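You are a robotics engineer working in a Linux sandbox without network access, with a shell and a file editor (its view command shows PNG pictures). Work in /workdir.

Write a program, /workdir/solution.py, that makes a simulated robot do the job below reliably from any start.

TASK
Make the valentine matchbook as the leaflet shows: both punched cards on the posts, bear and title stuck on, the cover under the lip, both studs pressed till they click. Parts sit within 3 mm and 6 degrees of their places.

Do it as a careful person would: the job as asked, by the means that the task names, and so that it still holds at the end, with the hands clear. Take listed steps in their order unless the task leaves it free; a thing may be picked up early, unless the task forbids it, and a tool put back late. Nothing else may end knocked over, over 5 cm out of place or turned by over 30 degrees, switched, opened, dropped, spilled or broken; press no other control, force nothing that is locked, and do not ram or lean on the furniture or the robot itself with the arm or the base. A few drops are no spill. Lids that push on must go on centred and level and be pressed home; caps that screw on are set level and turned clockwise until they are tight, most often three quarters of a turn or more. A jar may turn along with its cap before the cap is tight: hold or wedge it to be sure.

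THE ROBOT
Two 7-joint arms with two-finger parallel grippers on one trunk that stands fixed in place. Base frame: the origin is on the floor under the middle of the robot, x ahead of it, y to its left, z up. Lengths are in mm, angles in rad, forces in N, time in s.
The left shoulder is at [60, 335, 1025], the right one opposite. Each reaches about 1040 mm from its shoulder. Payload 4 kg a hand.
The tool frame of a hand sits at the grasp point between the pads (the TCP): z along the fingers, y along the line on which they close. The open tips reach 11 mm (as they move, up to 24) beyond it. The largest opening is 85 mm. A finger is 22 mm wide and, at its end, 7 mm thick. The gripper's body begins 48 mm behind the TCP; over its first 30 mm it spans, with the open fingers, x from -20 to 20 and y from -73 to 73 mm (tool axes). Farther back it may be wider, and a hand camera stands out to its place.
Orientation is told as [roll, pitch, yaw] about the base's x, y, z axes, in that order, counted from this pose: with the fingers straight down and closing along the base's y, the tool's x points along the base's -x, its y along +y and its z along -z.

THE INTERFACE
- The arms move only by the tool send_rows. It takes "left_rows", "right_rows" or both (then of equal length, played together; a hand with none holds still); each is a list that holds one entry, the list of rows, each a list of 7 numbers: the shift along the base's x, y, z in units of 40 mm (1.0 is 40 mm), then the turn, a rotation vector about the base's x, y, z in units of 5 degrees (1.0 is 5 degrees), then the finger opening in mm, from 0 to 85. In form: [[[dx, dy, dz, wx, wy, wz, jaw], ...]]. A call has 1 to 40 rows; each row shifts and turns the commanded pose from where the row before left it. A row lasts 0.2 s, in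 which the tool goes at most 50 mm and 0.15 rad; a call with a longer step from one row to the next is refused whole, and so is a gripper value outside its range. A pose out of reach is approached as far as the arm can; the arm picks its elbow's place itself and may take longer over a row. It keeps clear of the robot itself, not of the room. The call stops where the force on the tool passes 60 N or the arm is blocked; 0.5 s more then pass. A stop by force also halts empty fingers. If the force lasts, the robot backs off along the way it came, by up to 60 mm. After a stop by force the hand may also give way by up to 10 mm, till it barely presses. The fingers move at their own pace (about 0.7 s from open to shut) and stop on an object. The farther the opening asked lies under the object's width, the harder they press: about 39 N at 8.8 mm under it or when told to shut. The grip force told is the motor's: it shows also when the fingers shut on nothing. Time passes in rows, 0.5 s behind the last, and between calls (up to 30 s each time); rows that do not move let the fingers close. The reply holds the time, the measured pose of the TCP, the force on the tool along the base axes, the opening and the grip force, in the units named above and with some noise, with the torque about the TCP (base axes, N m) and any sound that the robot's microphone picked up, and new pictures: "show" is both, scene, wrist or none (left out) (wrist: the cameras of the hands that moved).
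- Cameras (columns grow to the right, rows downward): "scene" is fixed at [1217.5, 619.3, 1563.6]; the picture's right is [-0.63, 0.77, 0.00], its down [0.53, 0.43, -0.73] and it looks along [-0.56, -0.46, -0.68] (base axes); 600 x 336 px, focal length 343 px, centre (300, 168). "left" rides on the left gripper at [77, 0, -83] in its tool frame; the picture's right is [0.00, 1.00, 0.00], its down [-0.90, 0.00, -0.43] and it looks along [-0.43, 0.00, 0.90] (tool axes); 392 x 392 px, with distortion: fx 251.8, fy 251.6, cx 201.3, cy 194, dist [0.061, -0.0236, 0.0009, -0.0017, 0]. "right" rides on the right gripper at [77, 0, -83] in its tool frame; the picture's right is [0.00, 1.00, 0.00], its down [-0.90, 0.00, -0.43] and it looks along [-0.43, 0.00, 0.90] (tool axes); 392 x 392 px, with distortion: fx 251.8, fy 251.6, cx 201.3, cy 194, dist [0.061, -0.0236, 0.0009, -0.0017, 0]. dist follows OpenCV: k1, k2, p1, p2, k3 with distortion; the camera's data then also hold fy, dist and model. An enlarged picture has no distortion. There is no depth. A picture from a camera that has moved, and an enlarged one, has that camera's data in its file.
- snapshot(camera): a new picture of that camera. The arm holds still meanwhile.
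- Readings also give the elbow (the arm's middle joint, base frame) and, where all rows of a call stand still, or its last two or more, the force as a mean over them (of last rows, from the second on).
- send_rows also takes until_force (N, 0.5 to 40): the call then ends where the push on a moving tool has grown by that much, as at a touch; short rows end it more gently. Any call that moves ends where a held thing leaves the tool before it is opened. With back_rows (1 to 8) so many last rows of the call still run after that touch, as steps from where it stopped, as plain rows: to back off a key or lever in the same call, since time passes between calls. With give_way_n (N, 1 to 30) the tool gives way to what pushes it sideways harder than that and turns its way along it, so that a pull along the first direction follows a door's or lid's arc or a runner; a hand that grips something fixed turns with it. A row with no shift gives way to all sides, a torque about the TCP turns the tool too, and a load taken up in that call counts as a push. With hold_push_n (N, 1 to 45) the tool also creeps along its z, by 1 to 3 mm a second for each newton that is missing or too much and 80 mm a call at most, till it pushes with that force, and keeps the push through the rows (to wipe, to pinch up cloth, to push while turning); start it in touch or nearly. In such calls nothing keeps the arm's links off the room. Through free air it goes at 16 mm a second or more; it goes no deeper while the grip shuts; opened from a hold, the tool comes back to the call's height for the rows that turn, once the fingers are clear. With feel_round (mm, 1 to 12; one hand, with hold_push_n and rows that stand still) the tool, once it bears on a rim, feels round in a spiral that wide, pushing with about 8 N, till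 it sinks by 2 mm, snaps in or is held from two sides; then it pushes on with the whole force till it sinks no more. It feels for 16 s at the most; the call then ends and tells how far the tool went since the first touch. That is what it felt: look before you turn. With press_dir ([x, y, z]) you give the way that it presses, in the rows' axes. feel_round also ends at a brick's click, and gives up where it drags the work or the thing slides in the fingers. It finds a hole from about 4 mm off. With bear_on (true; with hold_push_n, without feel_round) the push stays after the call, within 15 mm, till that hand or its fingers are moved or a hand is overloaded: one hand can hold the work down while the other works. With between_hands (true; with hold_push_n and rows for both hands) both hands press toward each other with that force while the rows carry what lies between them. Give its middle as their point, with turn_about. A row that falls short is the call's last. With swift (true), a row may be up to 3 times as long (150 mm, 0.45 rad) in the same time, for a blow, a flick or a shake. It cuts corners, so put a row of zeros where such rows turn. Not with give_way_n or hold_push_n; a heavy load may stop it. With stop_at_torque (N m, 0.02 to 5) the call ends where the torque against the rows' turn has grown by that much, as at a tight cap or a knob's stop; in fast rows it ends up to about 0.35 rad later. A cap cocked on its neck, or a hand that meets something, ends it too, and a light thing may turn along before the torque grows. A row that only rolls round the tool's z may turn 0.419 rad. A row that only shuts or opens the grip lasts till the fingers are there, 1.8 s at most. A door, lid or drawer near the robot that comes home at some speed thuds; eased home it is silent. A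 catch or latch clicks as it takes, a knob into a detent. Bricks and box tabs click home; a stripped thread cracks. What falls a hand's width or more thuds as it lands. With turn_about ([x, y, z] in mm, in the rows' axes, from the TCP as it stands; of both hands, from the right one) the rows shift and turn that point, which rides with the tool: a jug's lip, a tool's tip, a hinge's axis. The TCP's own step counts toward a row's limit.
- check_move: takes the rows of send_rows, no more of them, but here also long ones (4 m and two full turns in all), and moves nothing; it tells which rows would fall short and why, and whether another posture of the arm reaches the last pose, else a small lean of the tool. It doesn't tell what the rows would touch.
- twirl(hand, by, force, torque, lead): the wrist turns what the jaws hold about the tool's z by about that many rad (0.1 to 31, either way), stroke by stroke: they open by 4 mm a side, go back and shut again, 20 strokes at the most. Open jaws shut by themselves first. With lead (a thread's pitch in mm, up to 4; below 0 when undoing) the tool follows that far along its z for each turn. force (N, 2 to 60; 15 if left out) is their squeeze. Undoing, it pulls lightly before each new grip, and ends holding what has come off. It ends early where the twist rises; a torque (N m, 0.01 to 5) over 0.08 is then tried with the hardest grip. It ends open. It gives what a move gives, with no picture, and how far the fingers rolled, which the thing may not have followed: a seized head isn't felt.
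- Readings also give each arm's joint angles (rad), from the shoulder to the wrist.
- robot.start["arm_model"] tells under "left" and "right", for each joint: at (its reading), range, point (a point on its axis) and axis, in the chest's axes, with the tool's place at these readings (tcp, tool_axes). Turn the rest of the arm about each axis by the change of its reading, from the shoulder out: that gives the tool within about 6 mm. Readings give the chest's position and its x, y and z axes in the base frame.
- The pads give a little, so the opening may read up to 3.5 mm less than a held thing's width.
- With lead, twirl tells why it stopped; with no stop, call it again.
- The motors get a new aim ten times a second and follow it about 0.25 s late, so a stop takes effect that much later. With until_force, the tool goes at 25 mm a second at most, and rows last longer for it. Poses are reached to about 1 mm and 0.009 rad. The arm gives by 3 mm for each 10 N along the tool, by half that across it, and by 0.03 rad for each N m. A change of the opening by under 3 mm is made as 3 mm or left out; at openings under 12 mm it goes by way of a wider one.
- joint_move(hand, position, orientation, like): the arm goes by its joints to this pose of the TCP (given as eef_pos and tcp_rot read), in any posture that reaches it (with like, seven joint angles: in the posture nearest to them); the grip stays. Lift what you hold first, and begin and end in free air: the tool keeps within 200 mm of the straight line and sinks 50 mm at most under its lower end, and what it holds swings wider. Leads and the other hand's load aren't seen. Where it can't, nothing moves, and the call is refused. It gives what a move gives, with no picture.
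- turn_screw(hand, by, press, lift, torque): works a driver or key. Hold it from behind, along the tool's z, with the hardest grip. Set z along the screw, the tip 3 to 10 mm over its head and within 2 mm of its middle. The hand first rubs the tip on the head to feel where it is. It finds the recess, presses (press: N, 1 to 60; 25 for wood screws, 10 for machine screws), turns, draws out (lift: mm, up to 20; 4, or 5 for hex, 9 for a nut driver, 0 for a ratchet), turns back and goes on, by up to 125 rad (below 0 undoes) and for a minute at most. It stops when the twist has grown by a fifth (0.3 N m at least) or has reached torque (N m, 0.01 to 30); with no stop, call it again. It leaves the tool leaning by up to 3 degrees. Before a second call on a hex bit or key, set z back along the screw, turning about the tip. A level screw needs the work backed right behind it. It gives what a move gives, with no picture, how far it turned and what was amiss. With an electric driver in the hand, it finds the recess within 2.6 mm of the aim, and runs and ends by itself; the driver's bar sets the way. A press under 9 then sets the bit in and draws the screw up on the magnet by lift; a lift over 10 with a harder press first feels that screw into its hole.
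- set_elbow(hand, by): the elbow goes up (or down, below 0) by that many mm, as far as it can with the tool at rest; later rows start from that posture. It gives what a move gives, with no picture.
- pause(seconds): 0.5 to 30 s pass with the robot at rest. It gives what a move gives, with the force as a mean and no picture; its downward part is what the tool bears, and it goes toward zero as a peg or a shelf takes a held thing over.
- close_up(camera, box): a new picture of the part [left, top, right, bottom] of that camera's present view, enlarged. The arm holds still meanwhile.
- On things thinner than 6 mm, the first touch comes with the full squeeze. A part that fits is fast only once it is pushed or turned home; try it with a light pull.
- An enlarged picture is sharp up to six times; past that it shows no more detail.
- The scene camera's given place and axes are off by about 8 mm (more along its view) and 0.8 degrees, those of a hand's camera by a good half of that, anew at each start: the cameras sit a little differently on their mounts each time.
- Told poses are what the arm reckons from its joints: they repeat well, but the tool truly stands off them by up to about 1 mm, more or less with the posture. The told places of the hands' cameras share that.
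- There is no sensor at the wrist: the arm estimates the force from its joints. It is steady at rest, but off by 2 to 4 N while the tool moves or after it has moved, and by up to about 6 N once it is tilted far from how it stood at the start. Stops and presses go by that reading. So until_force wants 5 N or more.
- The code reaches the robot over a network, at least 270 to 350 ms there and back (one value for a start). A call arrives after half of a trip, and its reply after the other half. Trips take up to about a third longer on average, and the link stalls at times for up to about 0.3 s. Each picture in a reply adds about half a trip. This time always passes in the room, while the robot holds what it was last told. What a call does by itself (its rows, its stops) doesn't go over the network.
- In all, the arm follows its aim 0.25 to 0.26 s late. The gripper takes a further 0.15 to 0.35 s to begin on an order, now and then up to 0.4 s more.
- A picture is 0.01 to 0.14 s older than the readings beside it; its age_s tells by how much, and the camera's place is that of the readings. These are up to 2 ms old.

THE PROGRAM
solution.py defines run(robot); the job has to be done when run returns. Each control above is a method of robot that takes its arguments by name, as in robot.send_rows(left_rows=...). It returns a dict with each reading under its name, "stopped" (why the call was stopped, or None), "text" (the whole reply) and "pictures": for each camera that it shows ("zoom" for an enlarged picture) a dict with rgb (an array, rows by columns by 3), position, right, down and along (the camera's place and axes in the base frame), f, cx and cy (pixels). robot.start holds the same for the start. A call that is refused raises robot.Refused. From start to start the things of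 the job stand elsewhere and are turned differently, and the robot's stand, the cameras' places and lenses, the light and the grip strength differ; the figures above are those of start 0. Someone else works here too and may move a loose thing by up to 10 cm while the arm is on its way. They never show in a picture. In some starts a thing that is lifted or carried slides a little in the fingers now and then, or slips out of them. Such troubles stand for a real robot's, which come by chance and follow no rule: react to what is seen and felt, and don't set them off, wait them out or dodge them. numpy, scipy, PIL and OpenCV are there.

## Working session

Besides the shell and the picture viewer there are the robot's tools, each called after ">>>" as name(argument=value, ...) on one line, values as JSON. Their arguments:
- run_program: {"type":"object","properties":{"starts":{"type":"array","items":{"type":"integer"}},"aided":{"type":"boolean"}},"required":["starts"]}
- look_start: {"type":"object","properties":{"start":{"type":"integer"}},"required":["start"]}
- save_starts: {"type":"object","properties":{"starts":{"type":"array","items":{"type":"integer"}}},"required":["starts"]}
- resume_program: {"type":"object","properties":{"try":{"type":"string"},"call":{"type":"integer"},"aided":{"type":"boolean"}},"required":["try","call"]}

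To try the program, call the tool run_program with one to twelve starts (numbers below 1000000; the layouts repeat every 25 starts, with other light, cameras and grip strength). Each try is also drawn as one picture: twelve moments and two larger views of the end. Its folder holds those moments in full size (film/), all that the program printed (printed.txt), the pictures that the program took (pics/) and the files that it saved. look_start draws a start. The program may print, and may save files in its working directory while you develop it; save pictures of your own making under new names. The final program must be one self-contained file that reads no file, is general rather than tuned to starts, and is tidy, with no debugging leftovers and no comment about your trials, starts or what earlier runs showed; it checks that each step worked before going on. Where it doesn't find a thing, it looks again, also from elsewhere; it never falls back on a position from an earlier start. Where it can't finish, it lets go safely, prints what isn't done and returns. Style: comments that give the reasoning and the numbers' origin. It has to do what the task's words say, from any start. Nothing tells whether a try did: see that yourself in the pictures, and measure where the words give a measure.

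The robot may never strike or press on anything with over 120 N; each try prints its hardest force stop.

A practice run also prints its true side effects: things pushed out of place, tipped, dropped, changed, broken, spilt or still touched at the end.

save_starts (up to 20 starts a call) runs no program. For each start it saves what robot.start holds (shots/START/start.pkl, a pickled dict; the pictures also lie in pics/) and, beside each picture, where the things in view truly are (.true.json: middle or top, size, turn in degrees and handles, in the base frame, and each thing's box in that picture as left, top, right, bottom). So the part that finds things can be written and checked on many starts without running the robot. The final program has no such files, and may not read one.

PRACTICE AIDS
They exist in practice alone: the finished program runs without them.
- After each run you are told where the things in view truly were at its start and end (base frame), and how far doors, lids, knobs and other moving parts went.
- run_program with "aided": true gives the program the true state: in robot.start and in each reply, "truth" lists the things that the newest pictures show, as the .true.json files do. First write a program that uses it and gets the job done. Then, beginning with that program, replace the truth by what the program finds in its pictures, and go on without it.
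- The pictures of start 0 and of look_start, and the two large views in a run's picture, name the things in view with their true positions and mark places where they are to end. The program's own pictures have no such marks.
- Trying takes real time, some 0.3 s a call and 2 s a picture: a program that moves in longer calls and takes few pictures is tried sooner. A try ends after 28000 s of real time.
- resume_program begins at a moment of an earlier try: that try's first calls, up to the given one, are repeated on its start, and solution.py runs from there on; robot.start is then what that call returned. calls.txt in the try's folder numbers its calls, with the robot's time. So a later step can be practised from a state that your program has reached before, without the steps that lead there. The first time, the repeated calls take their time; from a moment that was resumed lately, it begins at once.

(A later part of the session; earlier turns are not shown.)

View /tmp/a.png

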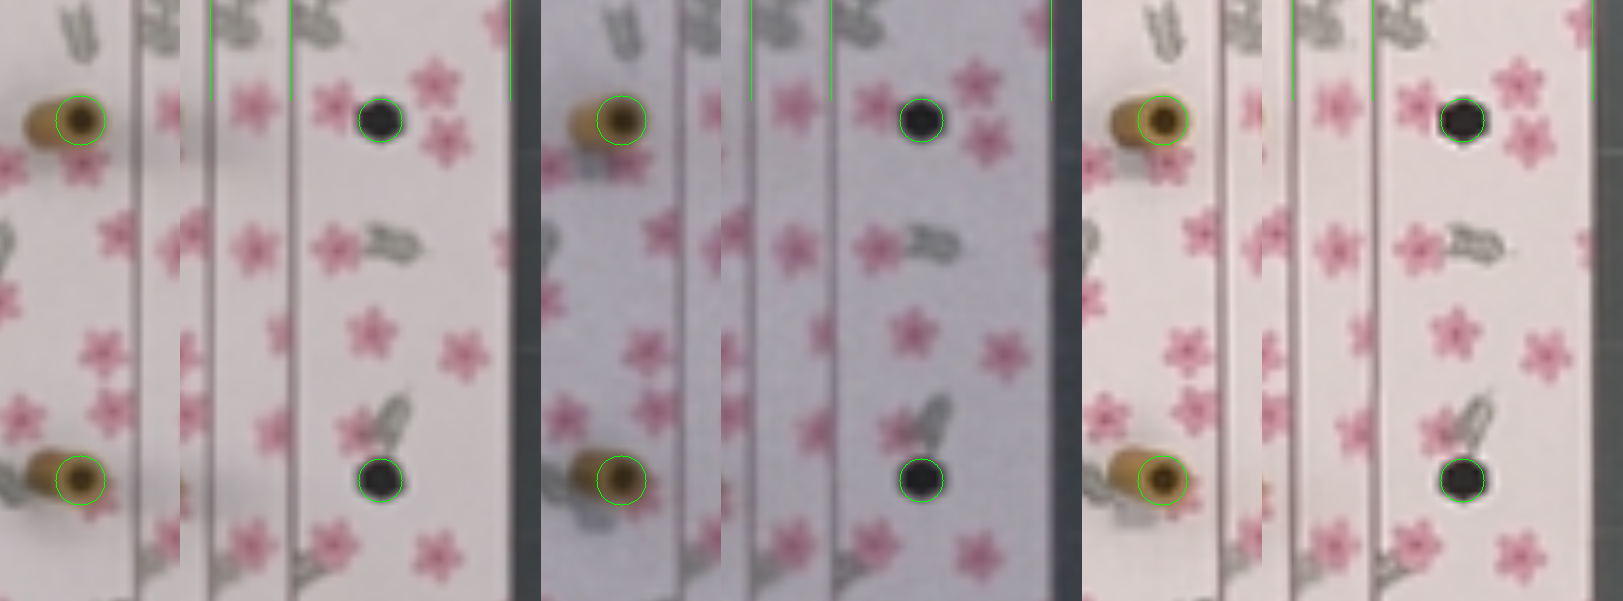

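```bash
cd /workdir; ls; ls src dev runs | head -80; cat src/a_base.py
```

```text
__pycache__
dev
pics
runs
shots
solution.py
src
start0
dev:
base.py
build.sh
dbg.py
e1.py
last.sh
leaf34.png
mont.py
off.py
stitch.py
util.py

runs:
002_start0
003_start0
004_start0
005_start0
006_start0
007_start0
008_start0
009_start0
010_start0
011_start0
012_start0
013_start0
014_start0
015_start0
016_start0
017_start0
018_start0
019_start0
020_start0
021_start0
022_start0
023_start0
024_start0
025_start0
026_start14
026_start16
026_start19

src:
a_base.py
b_job.py
"""Make the valentine matchbook: cards on the posts, bear, cover, lip, studs, title.

Lengths are in mm, angles in degrees, forces in N.  Places on the book are given in the book's frame:
origin in the middle of the back panel's upper face, y along the wrap toward the lip, z up.
The sizes of the parts were measured in enlarged pictures, their places on the book in the leaflet.
"""
import itertools

import cv2
import numpy as np
from scipy.ndimage import gaussian_filter1d, map_coordinates
from scipy.optimize import least_squares
from scipy.spatial.transform import Rotation

UP = np.array([0.0, 0.0, 1.0])
DOWN = np.diag([-1.0, 1.0, -1.0])           # tool axes at roll = pitch = yaw = 0
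CAMERA = np.array([77.0, 0.0, -83.0])       # the hand camera's place in the tool frame
WRIST, REACH = 309.0, 722.0                 # arm model: wrist behind the TCP; shoulder to wrist is 731 at most
YAW_RANGE = {"left": (-35.0, 305.0), "right": (-305.0, 25.0)}   # what the last joint allows


class Failure(Exception):
    """A step could not be done; the text says what was seen or felt."""


# ---------------------------------------------------------------- geometry

def vec(*values):
    return np.array(values, float)


def turn(rotvec):
    return Rotation.from_rotvec(np.radians(rotvec)).as_matrix()


def rotvec(matrix):
    return np.degrees(Rotation.from_matrix(matrix).as_rotvec())


def heading(angle):
    return vec(np.cos(np.radians(angle)), np.sin(np.radians(angle)), 0)


def bearing(direction):
    return np.degrees(np.arctan2(direction[1], direction[0]))


def orient(yaw, tilt=0.0, toward=0.0):
    """Tool axes for fingers pointing down at this yaw, the wrist then leant by tilt toward a bearing."""
    return turn(tilt * heading(toward + 90)) @ turn(yaw * UP) @ DOWN


def tip(opening):
    """How far the finger tips lie beyond the TCP: 11 mm open, 24.5 shut, on a 57.5 mm link."""
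    return np.sqrt(57.5 ** 2 - (37 - (85.4 - opening) / 2) ** 2) - 33


class Frame:
    """A place with axes; calling it turns local coordinates into the base frame."""

    def __init__(self, origin, axes=np.eye(3)):
        self.origin, self.axes = np.array(origin, float), axes

    def __call__(self, *point):
        return self.origin + np.asarray(point[0] if len(point) == 1 else point, float) @ self.axes.T

    def local(self, points):
        return (np.asarray(points, float) - self.origin) @ self.axes

    def moved(self, shift, spin=(0, 0, 0)):
        return Frame(self(shift), self.axes @ turn(spin))

    def seen_from(self, other):
        return Frame(other.local(self.origin), other.axes.T @ self.axes)

    def carried_by(self, other):
        return Frame(other(self.origin), other.axes @ self.axes)

    @property
    def yaw(self):
        return bearing(self.axes[:, 0])

    def level(self):
        return Frame(self.origin, turn(self.yaw * UP))


# ---------------------------------------------------------------- pictures

class Picture:
    """A picture whose camera pose is corrected by the calibration of the hand that took it."""

    def __init__(self, data, arm):
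        self.data, self.arm = data, arm
        self.rgb = data["rgb"].astype(np.float32)
        axes = np.column_stack([data["right"], data["down"], data["along"]])
        self.told = Frame(data["position"], Rotation.from_matrix(axes).as_matrix())
        self.eye = self.mounted(arm.mount, arm.bias)

    def mounted(self, mount, bias):
        return Frame(self.told.origin + bias, self.told.axes).moved(mount[:3], mount[3:])

    def pixels(self, points):
        d, local = self.data, self.eye.local(points)
        depth = np.maximum(local[..., 2], 1.0)
        x, y = np.clip(local[..., 0] / depth, -1.2, 1.2), np.clip(local[..., 1] / depth, -1.2, 1.2)
        k1, k2, p1, p2, k3 = d["dist"] if d.get("dist") is not None else np.zeros(5)
        r2 = x * x + y * y
        gain = 1 + r2 * (k1 + r2 * (k2 + r2 * k3))
        u = x * gain + 2 * p1 * x * y + p2 * (r2 + 2 * x * x)
        v = y * gain + p1 * (r2 + 2 * y * y) + 2 * p2 * x * y
        return np.stack([d["cx"] + d["f"] * u, d["cy"] + d.get("fy", d["f"]) * v], -1)

    def sample(self, image, points):
        """Values of a one-channel image at 3-D points; NaN outside the picture."""
        px = self.pixels(points) - 0.5
        return map_coordinates(image, [px[..., 1], px[..., 0]], order=1, cval=np.nan)

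    def pixel_size(self, point):
        return np.linalg.norm(point - self.eye.origin) / self.data["f"]

    def red(self):
        """The mat is dark blue-green, so every part stands out from it in the red channel."""
        return self.rgb[..., 0]


def plane_grid(frame, half_x, half_y, step):
    x, y = np.meshgrid(np.arange(-half_x, half_x + step / 2, step),
                       np.arange(-half_y, half_y + step / 2, step), indexing="ij")
    return frame(np.stack([x, y, 0 * x], -1))


class Outline:
    """Points along a flat part's edge, on its upper face, with their outward normals."""

    def __init__(self, corners, thickness, holes=(), spacing=2.0, margin=2.0):
        corners = np.array([(x, y, 0.0) for x, y in corners])
        points, normals = [], []
        for a, b in zip(corners, np.roll(corners, -1, 0)):
            length = np.linalg.norm(b - a)
            inset = min(margin, length / 3)
            for s in np.linspace(inset, length - inset, max(1, int(length / spacing))):
                points.append(a + (b - a) * s / length)
                normals.append(np.cross(b - a, UP) / length)
        for (x, y, radius), angle in itertools.product(holes, range(0, 360, 20)):
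            points.append(vec(x, y, 0) + radius * heading(angle))
            normals.append(-heading(angle))
        self.corners, self.thickness = corners, thickness
        self.points, self.normals = np.array(points), np.array(normals)


def box(x0, x1, y0, y1):
    return [(x0, y0), (x1, y0), (x1, y1), (x0, y1)]


def trace(picture, image, frame, outline, reach):
    """Look up to `reach` across the outline for the step from bright inside to dark outside.

    Gives which points found one, the rays to it in the camera's axes, and each one's uncertainty.
    """
    pixel = picture.pixel_size(frame.origin)
    blur = max(reach / 8, pixel)
    s = np.arange(-reach - 2 * blur, reach + 2 * blur, blur / 2)
    lines = outline.points[:, None] + s[:, None] * outline.normals[:, None]
    profile = picture.sample(image, frame(lines))
    seen = np.isfinite(profile).all(1)
    fall = -gaussian_filter1d(np.nan_to_num(profile), 2, axis=1, order=1, mode="nearest")
    rows, peak = np.arange(len(fall)), fall[:, 3:-3].argmax(1) + 3
    before, top, after = (fall[rows, peak + k] for k in (-1, 0, 1))
    seen &= (top >= before) & (top >= after) & (top > 0)
    if seen.any():
        seen &= top > 0.3 * np.percentile(top[seen], 75)
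    offset = s[peak] + blur / 4 * (before - after) / np.minimum(before - 2 * top + after, -1e-6)
    found = outline.points + offset[:, None] * outline.normals
    # An edge that faces the camera shows its cut side too, which may pass for part or for ground.
    view = frame.local(picture.eye.origin) - outline.points
    side = outline.thickness * np.maximum((view * outline.normals).sum(1) / view[:, 2], 0)
    found -= 0.5 * side[:, None] * outline.normals
    return seen, picture.eye.local(frame(found[seen])), (max(reach / 8, 0.5 * pixel, 0.1) + side)[seen]


def misfit(eye, frame, outline, seen, rays, sigma):
    """By how many sigmas the traced rays miss the outline when the part lies at `frame`."""
    eye = eye.seen_from(frame)
    rays = rays @ eye.axes.T
    hits = eye.origin - rays * (eye.origin[2] / rays[:, 2:])
    return ((hits - outline.points[seen]) * outline.normals[seen]).sum(1) / sigma


def tamed(residuals):
    """Cauchy weighting, so that edges of fingers, shadows or print do not pull a fit."""
    return np.sign(residuals) * np.sqrt(np.log1p(residuals ** 2))


FLAT = vec(20, 20, 0.01, 0.01, 0.01, 20)    # how free each of x, y, z and the three turns is in a fit


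def fit(picture, image, frame, outline, reach=8.0, freedom=FLAT):
    """Draw an outline onto a part's edges, coarse to fine. Gives its frame and the points that agree."""
    change, agree = np.zeros(6), np.zeros(len(outline.points), bool)
    finest = max(1.2, 3 * picture.pixel_size(frame.origin))
    for r in np.geomspace(max(reach, finest), finest, 4):
        edges = trace(picture, image, frame.moved(change[:3], change[3:]), outline, r)
        if edges[0].sum() < 8:
            return frame, agree

        def errors(c):
            return misfit(picture.eye, frame.moved(c[:3], c[3:]), outline, *edges)

        change = least_squares(lambda c: np.r_[tamed(errors(c)), c / freedom], change,
                               x_scale=np.minimum(freedom, 1), method="lm").x
    agree[np.flatnonzero(edges[0])[np.abs(errors(change)) < 2.5]] = True
    return frame.moved(change[:3], change[3:]), agree


# ---------------------------------------------------------------- arms

class Arm:
    """One arm, worked in base coordinates that are corrected by its own small `bias`."""

    def __init__(self, robot, side, shared):
        self.robot, self.side, self.shared = robot, side, shared
        self.shoulder = vec(60, 335 if side == "left" else -335, 1025)
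        self.lens = robot.start["pictures"][side]
        self.mount, self.bias = np.zeros(6), np.zeros(3)
        self.jaw = 85.0
        self.aim = self.tool

    def reading(self, name):
        return self.shared["reply"][f"{self.side}_{name}"]

    @property
    def tool(self):
        return Frame(self.reading("eef_pos") + self.bias,
                     Rotation.from_euler("xyz", self.reading("tcp_rot")).as_matrix() @ DOWN)

    @property
    def support(self):
        """The upward force on the tool."""
        return self.reading("ft_force")[2]

    def lean_and_yaw(self, axes):
        """Split an orientation into a lean and a yaw within the wrist's range, so turns go the right way round."""
        back = -axes[:, 2]
        lean = np.degrees(np.arccos(np.clip(back[2], -1, 1))) * heading(bearing(back) + 90)
        yaw = bearing((turn(-lean) @ axes @ DOWN)[:, 0])
        middle = np.mean(YAW_RANGE[self.side])
        return np.r_[lean[:2], middle + (yaw - middle + 180) % 360 - 180]

    def reaches(self, pose):
        low, high = YAW_RANGE[self.side]
        return (np.linalg.norm(pose(0, 0, -WRIST) - self.shoulder) < REACH
                and low <= self.lean_and_yaw(pose.axes)[2] <= high)

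    def rows_to(self, pose, speed):
        """Rows of `speed` mm and at most 7.5 degrees from the present aim to a pose."""
        start, a, b = self.aim.origin, self.lean_and_yaw(self.aim.axes), self.lean_and_yaw(pose.axes)
        count = int(max(np.linalg.norm(pose.origin - start) / speed, np.linalg.norm(b - a) / 7.5)) + 1
        rows = []
        for part in np.linspace(0, 1, count + 1)[1:]:
            angles = a + (b - a) * part
            step = Frame(start + (pose.origin - start) * part, turn(vec(*angles[:2], 0)) @ orient(angles[2]))
            rows.append([*(step.origin - self.aim.origin) / 40, *rotvec(step.axes @ self.aim.axes.T) / 5, self.jaw])
            self.aim = step
        return rows

    def send(self, rows, rest=1):
        rows = np.array(rows + [[0] * 6 + [self.jaw]] * rest, float).tolist()
        for first in range(0, len(rows), 40):
            reply = self.robot.send_rows(**{f"{self.side}_rows": [rows[first:first + 40]]})
            self.shared["reply"] = reply
            self.shared["snaps"] += "heard: snap" in reply["text"]
            if reply["stopped"]:
                self.aim = self.tool
                return reply["stopped"]
        return None

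    def follow(self, *poses, speed=35.0, rest=1):
        """Go on from the commanded pose, as is right while touching something."""
        return self.send([row for pose in poses for row in self.rows_to(pose, speed)], rest)

    def shift(self, by, speed=10.0, rest=1):
        return self.follow(Frame(self.aim.origin + by, self.aim.axes), speed=speed, rest=rest)

    def go(self, *poses, speed=35.0, jaw=None):
        """Go through free air, from the measured pose so that errors do not add up."""
        self.aim = self.tool
        self.jaw = self.jaw if jaw is None else jaw
        return self.follow(*poses, speed=speed)

    def settle(self, pose, within=0.45):
        """Correct what is left of a move; joint friction scatters each one by about 0.3 mm."""
        for _ in range(4):
            if (np.linalg.norm(self.tool.origin - pose.origin) < within
                    and np.linalg.norm(rotvec(self.tool.axes @ pose.axes.T)) < 0.4):
                return
            self.go(pose, speed=3)
        if np.linalg.norm(self.tool.origin - pose.origin) > 3:
            raise Failure(f"the {self.side} hand does not get to {np.round(pose.origin)}")

    def grip(self, opening):
        self.jaw = opening
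        self.send([], rest=5)
        return self.reading("grip_width")

    def press(self, force, point=None, step=2.0, depth=40.0):
        """Sink until the tool bears `force` more than now. Says whether it does.

        A force stop would make the other hand give way too, so this goes by steps. The arm yields
        aslant under load and would drag the loose wrap; each step takes that drift back.
        """
        base, start = self.support, self.tool.origin
        for _ in range(int(depth / step)):
            load = self.support - base
            if load >= force:
                return True
            drift = (start - self.tool.origin) * vec(1, 1, 0)
            self.shift(0.6 * drift - UP * step, speed=1.0, rest=2)
        return self.support - base >= force

    def snapshot(self):
        return Picture(self.robot.snapshot(camera=self.side)["pictures"][self.side], self)

    def zoom(self, points, margin=10.0):
        """An enlarged picture that holds these points with a margin in mm around them."""
        tool = self.tool
        axes = tool.axes @ np.column_stack([(0, 1, 0), (-0.902, 0, -0.431), (-0.431, 0, 0.902)])
        view = Picture(dict(self.lens, position=tool(CAMERA) - self.bias,
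                            right=axes[:, 0], down=axes[:, 1], along=axes[:, 2]), self)
        points, size = np.atleast_2d(points), view.rgb.shape[0]
        px = np.clip(view.pixels(points), 0, size)
        half = np.ptp(px, axis=0).max() / 2 + margin / view.pixel_size(points.mean(0))
        half = int(np.clip(half, size / 12 + 1, size / 2))
        u, v = np.clip((px.min(0) + px.max(0)) / 2, half, size - half).astype(int).tolist()
        reply = self.robot.close_up(camera=self.side, box=[u - half, v - half, u + half, v + half])
        return Picture(reply["pictures"]["zoom"], self)

    def viewpoint(self, target, yaw, distance, tilt=0.0, toward=None, aside=10.0):
        """A pose with the target `distance` from the camera and `aside` degrees off the fingers' direction.

        The wrist leans toward the shoulder, or as asked, by as much more as the reach needs.
        """
        toward = bearing(self.shoulder - target) if toward is None else toward
        sight = turn(vec(0, -aside, 0)) @ UP
        for more in range(0, 45, 3):
            axes = orient(yaw, tilt + more, toward)
            pose = Frame(target - axes @ (distance * sight + CAMERA), axes)
            if self.reaches(pose):
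                return pose
        raise Failure(f"the {self.side} hand cannot look at {np.round(target)}")
```

```bash
cd /workdir; cat src/b_job.py; cat dev/dbg.py dev/e1.py dev/build.sh dev/off.py dev/last.sh
```

```text
# ---------------------------------------------------------------- the kit

WRAP_Z = 769.0                              # first guess of the wrap's height; each hand then feels it
MAT, TABLE = -11.0, -19.0                   # below the wrap's upper face
WRAP = Outline(box(-35, 35, -147, 82), 1.0, spacing=3)
BOARD = box(-105, 95, -300, 240)
CARD = Outline(box(-29, 29, -48, 48), 1.2, holes=[(-18, 41, 3), (18, 41, 3)])
CARD_BEDS = {"blue": (35, 185), "pink": (35, -245)}


def paint(corners, half_x, half_y, step, yaw):
    """A polygon as a mask on a plane_grid, turned by yaw."""
    corners = np.array([c[:2] for c in corners], float) @ turn(yaw * UP)[:2, :2].T
    mask = np.zeros((int(2 * half_x / step + 1.5), int(2 * half_y / step + 1.5)), np.uint8)
    cv2.fillPoly(mask, [np.round(((corners + (half_x, half_y)) / step)[:, ::-1] * 16).astype(np.int32)], 1, shift=4)
    return mask


def search(picture, image, around, half, corners, yaws, step=2.0, rim=10.0):
    """Where on a level plane a bright shape with a dark rim fits best. Gives its frame and the correlation."""
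    size = np.ceil((np.linalg.norm(np.array(corners)[:, :2], axis=1).max() + rim) / step) * step
    grid = plane_grid(around, half[0] + size, half[1] + size, step)
    flat = picture.sample(cv2.GaussianBlur(image, (0, 0), max(0.5, 0.4 * step / picture.pixel_size(around.origin))), grid)
    flat = np.nan_to_num(flat, nan=np.nanmedian(image)).astype(np.float32)
    best = (-1.0, around)
    for yaw in yaws:
        shape = paint(corners, size, size, step, yaw)
        near = cv2.dilate(shape, cv2.getStructuringElement(cv2.MORPH_ELLIPSE, (int(2 * rim / step) + 1,) * 2))
        score = cv2.matchTemplate(flat, shape.astype(np.float32), cv2.TM_CCOEFF_NORMED, mask=near.astype(np.float32))
        score = np.nan_to_num(score, nan=0, posinf=0, neginf=0)
        i, j = np.unravel_index(score.argmax(), score.shape)
        if score[i, j] > best[0]:
            n = len(shape) // 2
            best = (float(score[i, j]), Frame(grid[i + n, j + n], around.axes @ turn(yaw * UP)))
    return best[1], best[0]


class Job:
    def __init__(self, robot):
        shared = {"reply": robot.start, "snaps": 0}
        self.left, self.right = Arm(robot, "left", shared), Arm(robot, "right", shared)
        self.shared = shared
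        self.book = self.board = None

    # ------------------------------------------------------------ finding the work

    def rest(self, arm, jaw=None):
        """Draw a hand back beside the board. The left one goes round the leaflet's stand."""
        side = 1 if arm is self.left else -1
        here, path = arm.tool, []
        if here.origin[2] < self.board.origin[2] + 70:
            path.append(Frame(vec(*here.origin[:2], self.board.origin[2] + 70), here.axes))
        if arm is self.left and self.board.local(here.origin)[1] < 260:
            path.append(self.gate())
        home = Frame(vec(380, self.board.origin[1] + side * 350, 1060), orient(side * 60))
        arm.go(*path, home, jaw=jaw)

    def gate(self):
        """The left hand's way in and out: before the stand, which begins 260 mm from the book."""
        return Frame(self.board(-150, 130, 220), orient(70))

    def travel(self, arm, *poses, jaw=None):
        if arm is self.left and self.board.local(arm.tool.origin)[1] > 260:
            poses = (self.gate(),) + poses
        arm.go(*poses, jaw=jaw)

    def find_wrap(self):
        """Find the long bright wrap on the dark board, from high above, with one hand after the other."""
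        self.left.go(Frame((380, 280, 1100), orient(0)))
        for y in (-60, -200, 60):
            self.right.go(Frame((500, y, 1090), orient(0, 15, 180)))
            picture = self.right.snapshot()
            frame, score = search(picture, picture.red(), Frame((640, y, WRAP_Z)), (160, 220),
                                  WRAP.corners, range(-24, 25, 3), step=3, rim=18)
            frame, agree = fit(picture, picture.red(), frame, WRAP)
            log("wrap coarse", frame, score, agree.mean())
            if score > 0.7 and agree.mean() > 0.6:
                self.book = self.board = frame
                return
        raise Failure("the wrap is not to be seen on the table")

    def calibrate(self, arm, views):
        """Find how the camera sits on its mount, from views of the wrap at several yaws and leans."""
        shots = []
        for yaw, distance, tilt, toward in views:
            self.travel(arm, arm.viewpoint(self.book(0, -30, 0), yaw, distance, tilt, toward, aside=18), jaw=85)
            picture = arm.zoom(self.book(WRAP.corners), margin=18)
            frame, agree = fit(picture, picture.red(), self.book, WRAP, 14, vec(20, 20, 5, 0.5, 0.5, 5))
            log("view", arm.side, yaw, frame, agree.mean(), rotvec(frame.axes))
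            if agree.mean() > 0.45:
                shots.append((picture, trace(picture, picture.red(), frame, WRAP, 2.0)))
        if len(shots) < 3:
            raise Failure(f"the {arm.side} camera does not show the wrap well enough")
        return shots

    def solve_mount(self, shots, height=None):
        # Unknowns: the mount (3 mm, 0.3 degrees), the wrap, and the arm's own error in each view (0.4 mm, 0.05 degrees).
        spread = np.r_[[3] * 3, [0.3] * 3, 20, 20, 20 if height is None else 0.1, 5,
                       ([0.4] * 3 + [0.05] * 3) * len(shots)]
        start = Frame(vec(*self.book.origin[:2], self.book.origin[2] if height is None else height), self.book.axes)

        def wrap(c):
            return start.moved(c[6:9], c[9] * UP)

        def errors(c):
            return np.concatenate([misfit(p.mounted(c[:6] + own, 0), wrap(c), WRAP, *edges)
                                   for (p, edges), own in zip(shots, c[10:].reshape(-1, 6))])

        c = np.zeros(len(spread))
        for weigh in (lambda r: r / 3, tamed):
            c = least_squares(lambda c: np.r_[weigh(errors(c)), c / spread], c, x_scale=spread, method="lm").x
        log("mount", c[:6], wrap(c), "own", np.abs(c[10:].reshape(-1, 6)).max(0), "rms", np.median(np.abs(errors(c))))
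        return c[:6], wrap(c)


def _fmt(v):
    if isinstance(v, Frame): return f"<{np.round(v.origin,2).tolist()} y{v.yaw:.2f} t{np.degrees(np.arccos(min(1,abs(v.axes[2,2])))):.1f}>"
    if isinstance(v, np.ndarray): return str(np.round(v,2).tolist())
    if isinstance(v, (float,np.floating)): return f"{v:.2f}"
    return str(v)
_T=[None]
def log(*a):
    t=_T[0]['reply']['time_s'] if _T[0] else ''
    with open('log.txt','a') as f: f.write(f"{t} "+' '.join(_fmt(v) for v in a)+'\n')
def truth(robot,*names,r=None,cam='scene'):
    r=r or robot.snapshot(camera=cam); out=[]
    for t in r.get('truth',[]):
        if any(n in t['name'] for n in names):
            nm=t['name'].replace('matchbook ','').replace('padded ','').replace('punched ','')
            out.append(f"{nm}:{t['now']}" if 'now' in t else f"{nm}:{[int(v) for v in t['centre']]} y{t['yaw']} t{t['tilt']}")
    log('   TRUE',' | '.join(sorted(out)))
def run(robot):
    j=Job(robot); _T[0]=j.shared
    j.find_wrap()
    truth(robot,'wrap',r=robot.start)
    for arm,views in ((j.right,[(0,300,0,180),(-90,230,25,-90),(-180,240,25,180),(-270,260,10,-90)]),(j.left,[(0,300,0,180),(90,240,10,135),(180,240,25,180),(270,260,10,135)])):
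        shots=j.calibrate(arm,views)
        m,w=j.solve_mount(shots); m2,w2=j.solve_mount(shots,769.0)
        R=orient(-90,30,-90) if arm is j.right else orient(135,50,135)
        c=vec(-11,0,tip(0))
        arm.go(Frame(w(0,0,40)-R@c,R),jaw=0); P=Frame(w2(0,0,3)-R@c,R); arm.go(P,speed=10); arm.settle(P)
        for i in range(5):
            arm.shift(-2*UP,speed=1,rest=2); log('touch',arm.tool(c),arm.aim(c),arm.reading('ft_force'))
        arm.shift(40*UP)
        arm.mount=m2
        for tgt in ([(35,-245),(-60,-265),(-75,-182)] if arm is j.right else [(35,185),(-60,168)]):
            p=w2(*tgt,2); arm.go(arm.viewpoint(p,-90 if arm is j.right else 90,190),jaw=85); arm.zoom(p,60 if tgt[0]>0 else 42)
        p=w2(0,-150 if arm is j.right else 80,-8); arm.go(arm.viewpoint(p,0,350,aside=8)); arm.snapshot()
        j.rest(arm)
#!/bin/bash
cd /workdir; cat src/*.py dev/dbg.py ${1:-dev/e1.py} > solution.py; python3 -m py_compile solution.py && python3 -m pyflakes solution.py 2>/dev/null; true
import glob,json,re,os,types
for _f in sorted(glob.glob('/workdir/src/*.py')): exec(compile(open(_f).read(),_f,'exec'))
exec(open('/workdir/dev/dbg.py').read())
def log(*a): print(*[_fmt(v) for v in a])
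def load(f,mount=np.zeros(6),bias=np.zeros(3)):
    f=f.replace('.png','').replace('.json','')
    j=json.load(open(f+'.json')); p={k:(np.array(v,float) if isinstance(v,list) else v) for k,v in j.items()}
    p['rgb']=cv2.imread(f+'.png')[:,:,::-1].copy()
    return Picture(p,types.SimpleNamespace(mount=np.array(mount,float),bias=np.array(bias,float)))
def ortho(p,frame,hx,hy,step):
    g=plane_grid(frame,hx,hy,step)
    return np.nan_to_num(np.stack([p.sample(p.rgb[...,k],g) for k in range(3)],-1)).astype(np.uint8)
def save(f,im): cv2.imwrite(f,np.ascontiguousarray(np.asarray(im)[:,:,::-1]))
def mounts(d):
    return [np.array(eval(re.search(r'mount (\[.*?\])',l).group(1))) for l in open(d+'/log.txt') if ' mount ' in l]
def draw(p,pts,col=(0,255,0),im=None,k=2):
    im=cv2.resize(p.rgb.astype(np.uint8),None,fx=k,fy=k,interpolation=cv2.INTER_CUBIC) if im is None else im
    for u in p.pixels(np.atleast_2d(pts)): cv2.circle(im,(int((u[0]*k-.5)*16),int((u[1]*k-.5)*16)),16,col,-1,cv2.LINE_AA,4)
    return im
#!/bin/bash
# montage of the newest run's pictures
D=$(ls -d /workdir/runs/* | sort | tail -1); echo $D; cat $D/log.txt 2>/dev/null | cut -c1-260
F=($(ls $D/pics/*.png | grep -v '/000_' | grep -v scene))
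python3 /workdir/dev/mont.py /tmp/a.png ${1:-5} ${2:-0.8} ${F[@]:${3:-0}:${4:-20}}
```

```bash
cd /workdir; cat dev/base.py; for r in 011 014 018 021 025; do echo "=== $r"; awk '/^def run/{f=1} f' runs/${r}_start0/solution.py; done
```

```text
import numpy as np, cv2
from scipy.spatial.transform import Rotation as Rot
R0=np.diag([-1.,1,-1])
def rpy2R(r): return Rot.from_euler('xyz',r).as_matrix()@R0
def ori(roll=0,pitch=0,yaw=0): return rpy2R(np.radians([roll,pitch,yaw]))
def rv(*a): return Rot.from_rotvec(np.radians(a)).as_matrix()
def tip(w): return 11+np.sqrt(57.5**2-(37-(85.4-w)/2)**2)-44
class Bot:
    def __init__(s,robot):
        s.r=robot; s.last=robot.start
        s.jaw={h:min(85.,robot.start[h+'_grip_width']) for h in('left','right')}
        s.cp={h:s.pos(h) for h in s.jaw}; s.cR={h:s.rot(h) for h in s.jaw}
    def pos(s,h): return np.array(s.last[h+'_eef_pos'],float)
    def rot(s,h): return rpy2R(s.last[h+'_tcp_rot'])
    def rows(s,h,p,R=None,jaw=None,step=40,astep=0.13,n=None,w=None):
        R=s.cR[h] if R is None else R
        if jaw is not None: s.jaw[h]=jaw
        d=np.asarray(p,float)-s.cp[h]
        if w is None: w=Rot.from_matrix(R@s.cR[h].T).as_rotvec()
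        else: R=Rot.from_rotvec(w).as_matrix()@s.cR[h]
        n=n or max(1,int(np.ceil(max(np.linalg.norm(d)/step,np.linalg.norm(w)/astep))))
        s.cp[h]=np.asarray(p,float); s.cR[h]=R
        return [[*(d/n/40),*(np.degrees(w)/n/5),s.jaw[h]] for _ in range(n)]
    def still(s,h,n): return [[0,0,0,0,0,0,s.jaw[h]]]*n
    def send(s,h,rows,**k):
        for i in range(0,len(rows),40):
            s.last=s.r.send_rows(**{h+'_rows':[[[float(v) for v in r] for r in rows[i:i+40]]]},**k)
            if s.last['stopped']:
                print('STOP',s.last['stopped']); s.cp[h]=s.pos(h); s.cR[h]=s.rot(h); break
        return s.last
    def go(s,h,p,R=None,jaw=None,step=40,astep=0.13,n=None,w=None,wait=2,**k):
        return s.send(h,s.rows(h,p,R,jaw,step,astep,n,w)+s.still(h,0 if 'until_force' in k else wait),**k)
    def cam_at(s,h,target,R,dist,**k):
        along=R@np.array([-0.431,0,0.9023]); c=np.asarray(target,float)-dist*along
        return s.go(h,c-R@np.array([77,0,-83.]),R,**k)
    def rep(s,h,tag=''):
        L=s.last
        print(tag,h,'t',L['time_s'],'p',L[h+'_eef_pos'],'err',np.round(s.pos(h)-s.cp[h],1),np.round(np.degrees(Rot.from_matrix(s.rot(h)@s.cR[h].T).as_rotvec()),1),'F',L[h+'_ft_force'],'w',L[h+'_grip_width'],'gf',L[h+'_grasp_force'],[l for l in L['text'].split('\n') if 'sound' in l or 'hear' in l or 'click' in l or 'short' in l])
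def project(p,X):
    d=np.asarray(X,float)-p['position']; z=d@p['along']; x=d@p['right']/z; y=d@p['down']/z
    if 'dist' in p and p['dist'] is not None:
        k1,k2,p1,p2,k3=p['dist']; r2=x*x+y*y; g=1+k1*r2+k2*r2*r2+k3*r2**3
        x,y=x*g+2*p1*x*y+p2*(r2+2*x*x), y*g+p1*(r2+2*y*y)+2*p2*x*y
    return np.stack([p['cx']+p['f']*x,p['cy']+p.get('fy',p['f'])*y],-1)
def zoom(b,h,X,half):
    R=b.rot(h); p=dict(f=251.8,cx=201.3,cy=194.)
    p.update(position=b.pos(h)+R@[77,0,-83],right=R@[0,1,0],down=R@[-.9023,0,-.431],along=R@[-.431,0,.9023])
    u=np.clip(project(p,X),half,391-half)
    r=b.r.close_up(camera=h,box=[int(u[0]-half),int(u[1]-half),int(u[0]+half),int(u[1]+half)]); b.lastpic=r
    return r['pictures']['zoom']
def truth(b,*names,r=None):
    out=[]
    for t in (r or b.last).get('truth',[]):
        if any(n in t['name'] for n in names):
            nm=t['name'].replace('matchbook ','').replace('padded ','').replace('punched ','')
            out.append(f"{nm}:{t['now']}" if 'now' in t else f"{nm}:{[int(v) for v in t['centre']]} y{t['yaw']} t{t['tilt']} {t['foot_top_z']}")
    print('     T',' | '.join(sorted(out)))
def peek(b,*names):
    r=b.r.snapshot(camera='scene'); truth(b,*names,r=r)
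import builtins
def print(*a,**k):
    with open('log.txt','a') as f: builtins.print(*a,file=f,**k)
def fine(b,h,p,R,tol=0.25,tries=4,log=False):
    p=np.asarray(p,float)
    for i in range(tries):
        e=p-b.pos(h); w=Rot.from_matrix(R@b.rot(h).T).as_rotvec()
        if log: print('    fine',np.round(e,2),np.round(np.degrees(w),2))
        if np.linalg.norm(e)<tol and np.linalg.norm(w)<0.004: break
        b.go(h,b.cp[h]+e,Rot.from_rotvec(w).as_matrix()@b.cR[h],n=1,wait=1)
def hinges(b,tag='',r=None):
    T={t['name']:t for t in (r or b.last).get('truth',[])}
    g=lambda n:T.get('matchbook wrap '+n,{}).get('now')
    w=T.get('matchbook wrap',{})
    print(f"{tag:10s} t={b.last['time_s']} spine {g('spine')} cover {g('front cover')} foot {g('foot fold')} lip {g('lip')} | wrap {w.get('centre')} y{w.get('yaw')} t{w.get('tilt')} | FL {b.last['left_ft_force']} FR {b.last['right_ft_force']}")
def lean(az,tilt,yaw):
    a=np.radians(az); return rv(*(tilt*np.array([-np.sin(a),np.cos(a),0])))@ori(0,0,yaw)
def spin(b,h,p,R,turn,**k):
    """go to (p,R), taking the yaw the way round that is nearest to `turn` degrees"""
    w=Rot.from_matrix(R@b.cR[h].T).as_rotvec()
    n=max(2,int(np.ceil(abs(turn)/60))); R0_=b.cR[h]; p0=b.cp[h]
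    D=Rot.from_matrix(R@(R0_@rv(0,0,-turn)).T).as_rotvec(); rows=[]
    for i in range(1,n+1):
        f=i/n; rows+=b.rows(h,p0+(np.asarray(p)-p0)*f,Rot.from_rotvec(D*f).as_matrix()@R0_@rv(0,0,-turn*f),**k)
    return b.send(h,rows+b.still(h,1))
def descend(b,h,p,dzs,gain=1.0,log=True):
    """come down onto p by steps, correcting sideways on the way"""
    p=np.asarray(p,float); prev=b.pos(h)
    for dz in dzs:
        tgt=p+[0,0,dz]; off=b.pos(h)-b.cp[h]
        b.go(h,tgt-gain*off,step=1.5,wait=1)
        if log: print('    desc',dz,np.round(b.pos(h)-tgt,2),b.last[h+'_ft_force'])
=== 011
def run(robot):
    b=Bot(robot); h='left'
    b.go(h,[600,130,900],w=np.radians([0,0,270]))
    card(b,h,675,155,-2,'blue p',6)
    b.go(h,[560,200,900])
    b.go('right',[640,-275,900],ori(0,0,-90))
    card(b,'right',675,-275,2,'pink p',6)
    b.go('right',[560,-275,900])
    R=ori(0,0,-90)
    b.go(h,[580,138.5,830],R,jaw=40)
    P=[580,135,767.7+tip(26)]; b.go(h,P,R,step=10); fine(b,h,P,R,tries=2); b.rep(h)
    b.go(h,b.cp[h],jaw=22,n=4); b.rep(h); zoom(b,h,[580,138.5,772],75); truth(b,'bear',r=b.lastpic)
    b.go(h,b.cp[h]+[0,0,30],step=10); b.go(h,[640,-41.5,825],R,step=25)
    P=[640,-41.5,800]; b.go(h,P,R,step=8); fine(b,h,P,R,tries=2); zoom(b,h,[640,-38,776],75); truth(b,'bear',r=b.lastpic)
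    b.go(h,b.cp[h]-[0,0,9],step=1,until_force=5); b.rep(h)
    b.go(h,b.cp[h],jaw=34,n=3);  b.go(h,b.cp[h]+[0,0,15],show='wrist'); truth(b,'bear','punched')
    b.go(h,b.cp[h],jaw=0,n=4); b.go(h,b.cp[h]-[0,0,20],step=2,until_force=10); b.rep(h); print(b.last['text'][-200:])
    b.go(h,b.cp[h]+[0,0,50],step=10,jaw=0,show='wrist'); truth(b,'bear','punched')
    b.go(h,[600,130,900],w=np.radians([0,0,-270]))
    b.go('right',[600,-230,900],ori(),jaw=85)
=== 014
def run(robot):
    b=Bot(robot); h='left'; b.jaw[h]=22; g='right'
    def z(tag): b.rep(h,tag); b.rep(g,'   '); zoom(b,h,np.array([640,-42,772.]),80); truth(b,'bear','pink p',r=b.lastpic)
    R=rv(60,0,0)@ori(0,0,-90)
    def at(y,zz): return np.array([640,y,zz])-R@[-11,0,24.5]
    b.go(g,at(-130,830),R,jaw=0)
    b.go(g,at(-58,790),R,step=15); z('near')
    b.go(h,[640.3,-41.5,795.6],step=2); z('down')
    b.go(g,at(-58,776),R,step=3); z('776')
    b.go(h,b.cp[h],jaw=28,n=3); z('28')
    b.go(g,at(-58,768),R,step=1,until_force=6); z('press')
    b.go(h,b.cp[h],jaw=40,n=3); z('40')
    b.go(h,b.cp[h]+[0,0,20]); z('up')
    b.go(g,b.cp[g]+[0,0,10],step=3); z('r up')
    b.go(g,at(-130,850),R)
    b.go(h,[640.3,-41.5,795.8],step=4)
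    b.go(h,b.cp[h]+[12,0,0],step=1,until_force=5); z('push')
    b.go(h,b.cp[h]+[-6,0,0],step=1); z('back')
    b.go(h,b.cp[h]+[0,0,20],step=3); z('up')
=== 018
def run(robot):
    b=Bot(robot); h='left'; b.jaw['right']=0
    W=np.array([641,-29.7,0])
    RL=lean(135,50,135)
    def atl(y,z): return W+[0,y,z]-RL@[-11,0,tip(0)]
    b.go(h,[600,100,880]); spin(b,h,atl(46,830),RL,-135,jaw=0)
    b.go(h,atl(46,775),RL,step=15)
    b.go(h,atl(46,765),RL,step=1,until_force=6)
    b.go(h,b.cp[h]-[0,0,4],RL,step=1,wait=3); b.rep(h,'press')
    h='right'
    def pose(y,z,roll,pitch,w):
        R=rv(roll,0,0)@ori(0,-pitch,0); return W+[0,y,z]-R@[0,-w/2,tip(w)],R,w
    b.go(h,*pose(-155,830,45,0,30)); b.go(h,*pose(-151,765,45,0,30),step=15); b.go(h,*pose(-144,764.5,45,0,30),step=3); b.rep(h)
    def cov(t1,t2,d,roll,pitch,w,off=0.5):
        a=np.radians(t1); c=np.radians(t1+t2)
        return pose(-52-7*np.cos(a)-d*np.cos(c)-off*np.sin(c),768.5+7*np.sin(a)+d*np.sin(c)-off*np.cos(c),roll,pitch,w)
    def path(L,step=8):
        rows=[]
        for k in L: rows+=b.rows(h,*cov(*k),step=step)
        b.send(h,rows+b.still(h,2),show='both'); hinges(b,str(L[-1][:2]))
    path([(3,3,84.5,45,0,30,4),(8,7,83,45,0,30,3),(17,13,78,45,0,30,2),(32,13,75,45,0,30)]+[(c-10,10,75,45,0,30) for c in (60,75,90,105,118,128)])
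    path([(105,7,75,40,5,30),(95,7,75,30,10,30),(85,5,75,15,20,30),(77,3,75,10,30,30)])
    path([(77,3,75,10,30,w) for w in (20,10,0,0,0)],step=3)
    path([(t,80-t,75,10,30,0) for t in (60,40,20,0)],step=2)
    path([(0,c,75,90-c,30,0) for c in (90,98)])
    path([(t,98-t,75,-8,30,0) for t in (20,35,52)],step=2)
    path([(52,46,75,-8,30,w) for w in (10,20,30)],step=3)
    path([(56,56,72,5,20,30),(62,62,68,25,10,30),(70,70,65,45,0,30)])
    path([(72,72,65,45,0,w) for w in (20,10,0)],step=3)
    path([(78,78,65,45,0,0,3)])
    b.go('left',b.cp['left']+[-20,25,40],step=8,show='both'); hinges(b,'left off')
    path([(85,85,65,45,0,0,4)])
    b.go(h,b.cp[h]-[0,0,25],step=1,until_force=6,show='both'); hinges(b,'down'); b.rep(h)
    b.go(h,b.cp[h]-[0,0,6],step=1,show='both'); hinges(b,'down3'); b.rep(h)
    h='left'; R=lean(135,50,225); X=-24
    def inner(y,z,w=30): return W+[X,y,z]-R@[-11,-w/2,tip(w)],R,w
    def outer(y,z,w=0): return W+[X,y,z]-R@[-11,-w/2-7,tip(w)],R,w
    spin(b,h,inner(95,820)[0],R,90,jaw=30); b.rep(h)
    b.go(h,*inner(88,765.5),step=12); b.go(h,*inner(79,765),step=3,show='both'); b.rep(h); hinges(b,'under')
    def lp(L,step=4):
        rows=[]
        for k in L: rows+=b.rows(h,*k,step=step)
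        b.send(h,rows+b.still(h,2),show='both'); hinges(b,'lip')
    def arc(a,r=22): a=np.radians(a); return 52+r*np.cos(a),768.5+r*np.sin(a)
    lp([inner(*arc(a,r)) for a,r in ((5,26),(20,24.5),(35,23),(45,22))])
    lp([inner(*arc(a)) for a in (60,75,90)])
    lp([inner(*arc(a)) for a in (105,120,128)])
    lp([inner(*arc(128),w) for w in (20,10,0,0,0)])
    lp([outer(37.5,781)],step=1)
    b.go(h,outer(37.5,773)[0],step=0.7,until_force=6,show='both'); hinges(b,'down'); b.rep(h)
    b.go(h,b.cp[h]-[0,0,3],step=1,show='both'); hinges(b,'down3'); b.rep(h)
    zoom(b,h,W+[5,43,777],60)
    zoom(b,'right',W+[5,43,777],60)
=== 021
def run(robot):
    b=Bot(robot); b.jaw['right']=0; b.jaw['left']=0
    W=np.array([641,-29.3,0]); h='left'; X=-20
    def pose(y,z,roll,w,out=0):
        R=rv(-roll,0,0)@ori(0,-30,0)@rv(0,0,180); return W+[X,y,z]-R@[-11,-w/2-out,tip(w)],R,w
    def lip(t1,t2,d,roll,w,off=0.5,out=0):
        a=np.radians(t1); c=np.radians(t1+t2)
        return pose(52+8*np.cos(a)+d*np.cos(c)+off*np.sin(c),768.5+8*np.sin(a)+d*np.sin(c)-off*np.cos(c),roll,w,out)
    def path(L,step=3,astep=0.1):
        rows=[]
        for k in L: rows+=b.rows(h,*lip(*k),step=step,astep=astep)
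        b.send(h,rows+b.still(h,2),show='both'); hinges(b,str(L[-1][:2])); b.rep(h,'      ')
    b.go(h,*pose(95,810,40,30)); b.go(h,*pose(88,764.5,40,30),step=12); fine(b,h,*pose(88,764.5,40,30)[:2]); b.go(h,*pose(78.5,764,40,30),step=3,show='both'); b.rep(h); hinges(b,'under')
    path([(3,3,18,40,30,3.5),(10,8,17,40,30,2.5),(22,12,15,40,30,1.5),(38,12,13,40,30)]+[(c-8,8,13,40,30) for c in (65,80,95,110,120)])
    path([(95,7,13,30,30),(85,5,12,20,30),(77,3,11,10,30)])
    path([(77,3,11,10,w) for w in (20,10,0,0,0)],step=3)
    path([(t,80-t,11,10,0) for t in (60,40,20,0)],step=2)
    path([(0,c,11,90-c,0) for c in (90,100)])
    path([(t,100-t,11,-10,0) for t in (20,35,50)],step=2)
    path([(50,50,11,-10,w) for w in (10,20,30)],step=3)
    path([(56,56,12,5,30),(62,62,13,25,30),(70,70,13,40,30)])
    path([(70,70,13,40,w) for w in (20,10,0,0,0)],step=3)
    path([(78,78,10,40,0,0.5,7)])
    path([(85,85,9,40,0,0.5,7)],step=1)
    b.go(h,b.cp[h]-[0,0,5],step=1,show='both',wait=3); hinges(b,'down'); b.rep(h)
    zoom(b,h,W+[18,43,777],33)
    zoom(b,'right',W+[5,43,777],60)
=== 025
def run(robot):
    b=Bot(robot); b.jaw['right']=0; b.jaw['left']=0
    W=np.array([641,-29.3,0])
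    h='left'; g='right'
    b.rep(g); R=b.rot(g)
    b.go(g,[658.9,8.6,824],step=4)
    descend(b,g,[658.9,8.6,812.3],(8,6,4,2,0))
    for i in range(16):
        b.go(g,b.cp[g]-[0,0,2],step=0.7,wait=2); b.rep(g,'   dn%d'%i)
        if i%3==0: zoom(b,g,W+[18,43,780],33); truth(b,'stud',r=b.lastpic); hinges(b,'',r=b.lastpic)
        if 'click' in b.last['text']: print(b.last['text']); break
    zoom(b,g,W+[18,43,780],33); truth(b,'stud',r=b.lastpic); hinges(b,'',r=b.lastpic)
```

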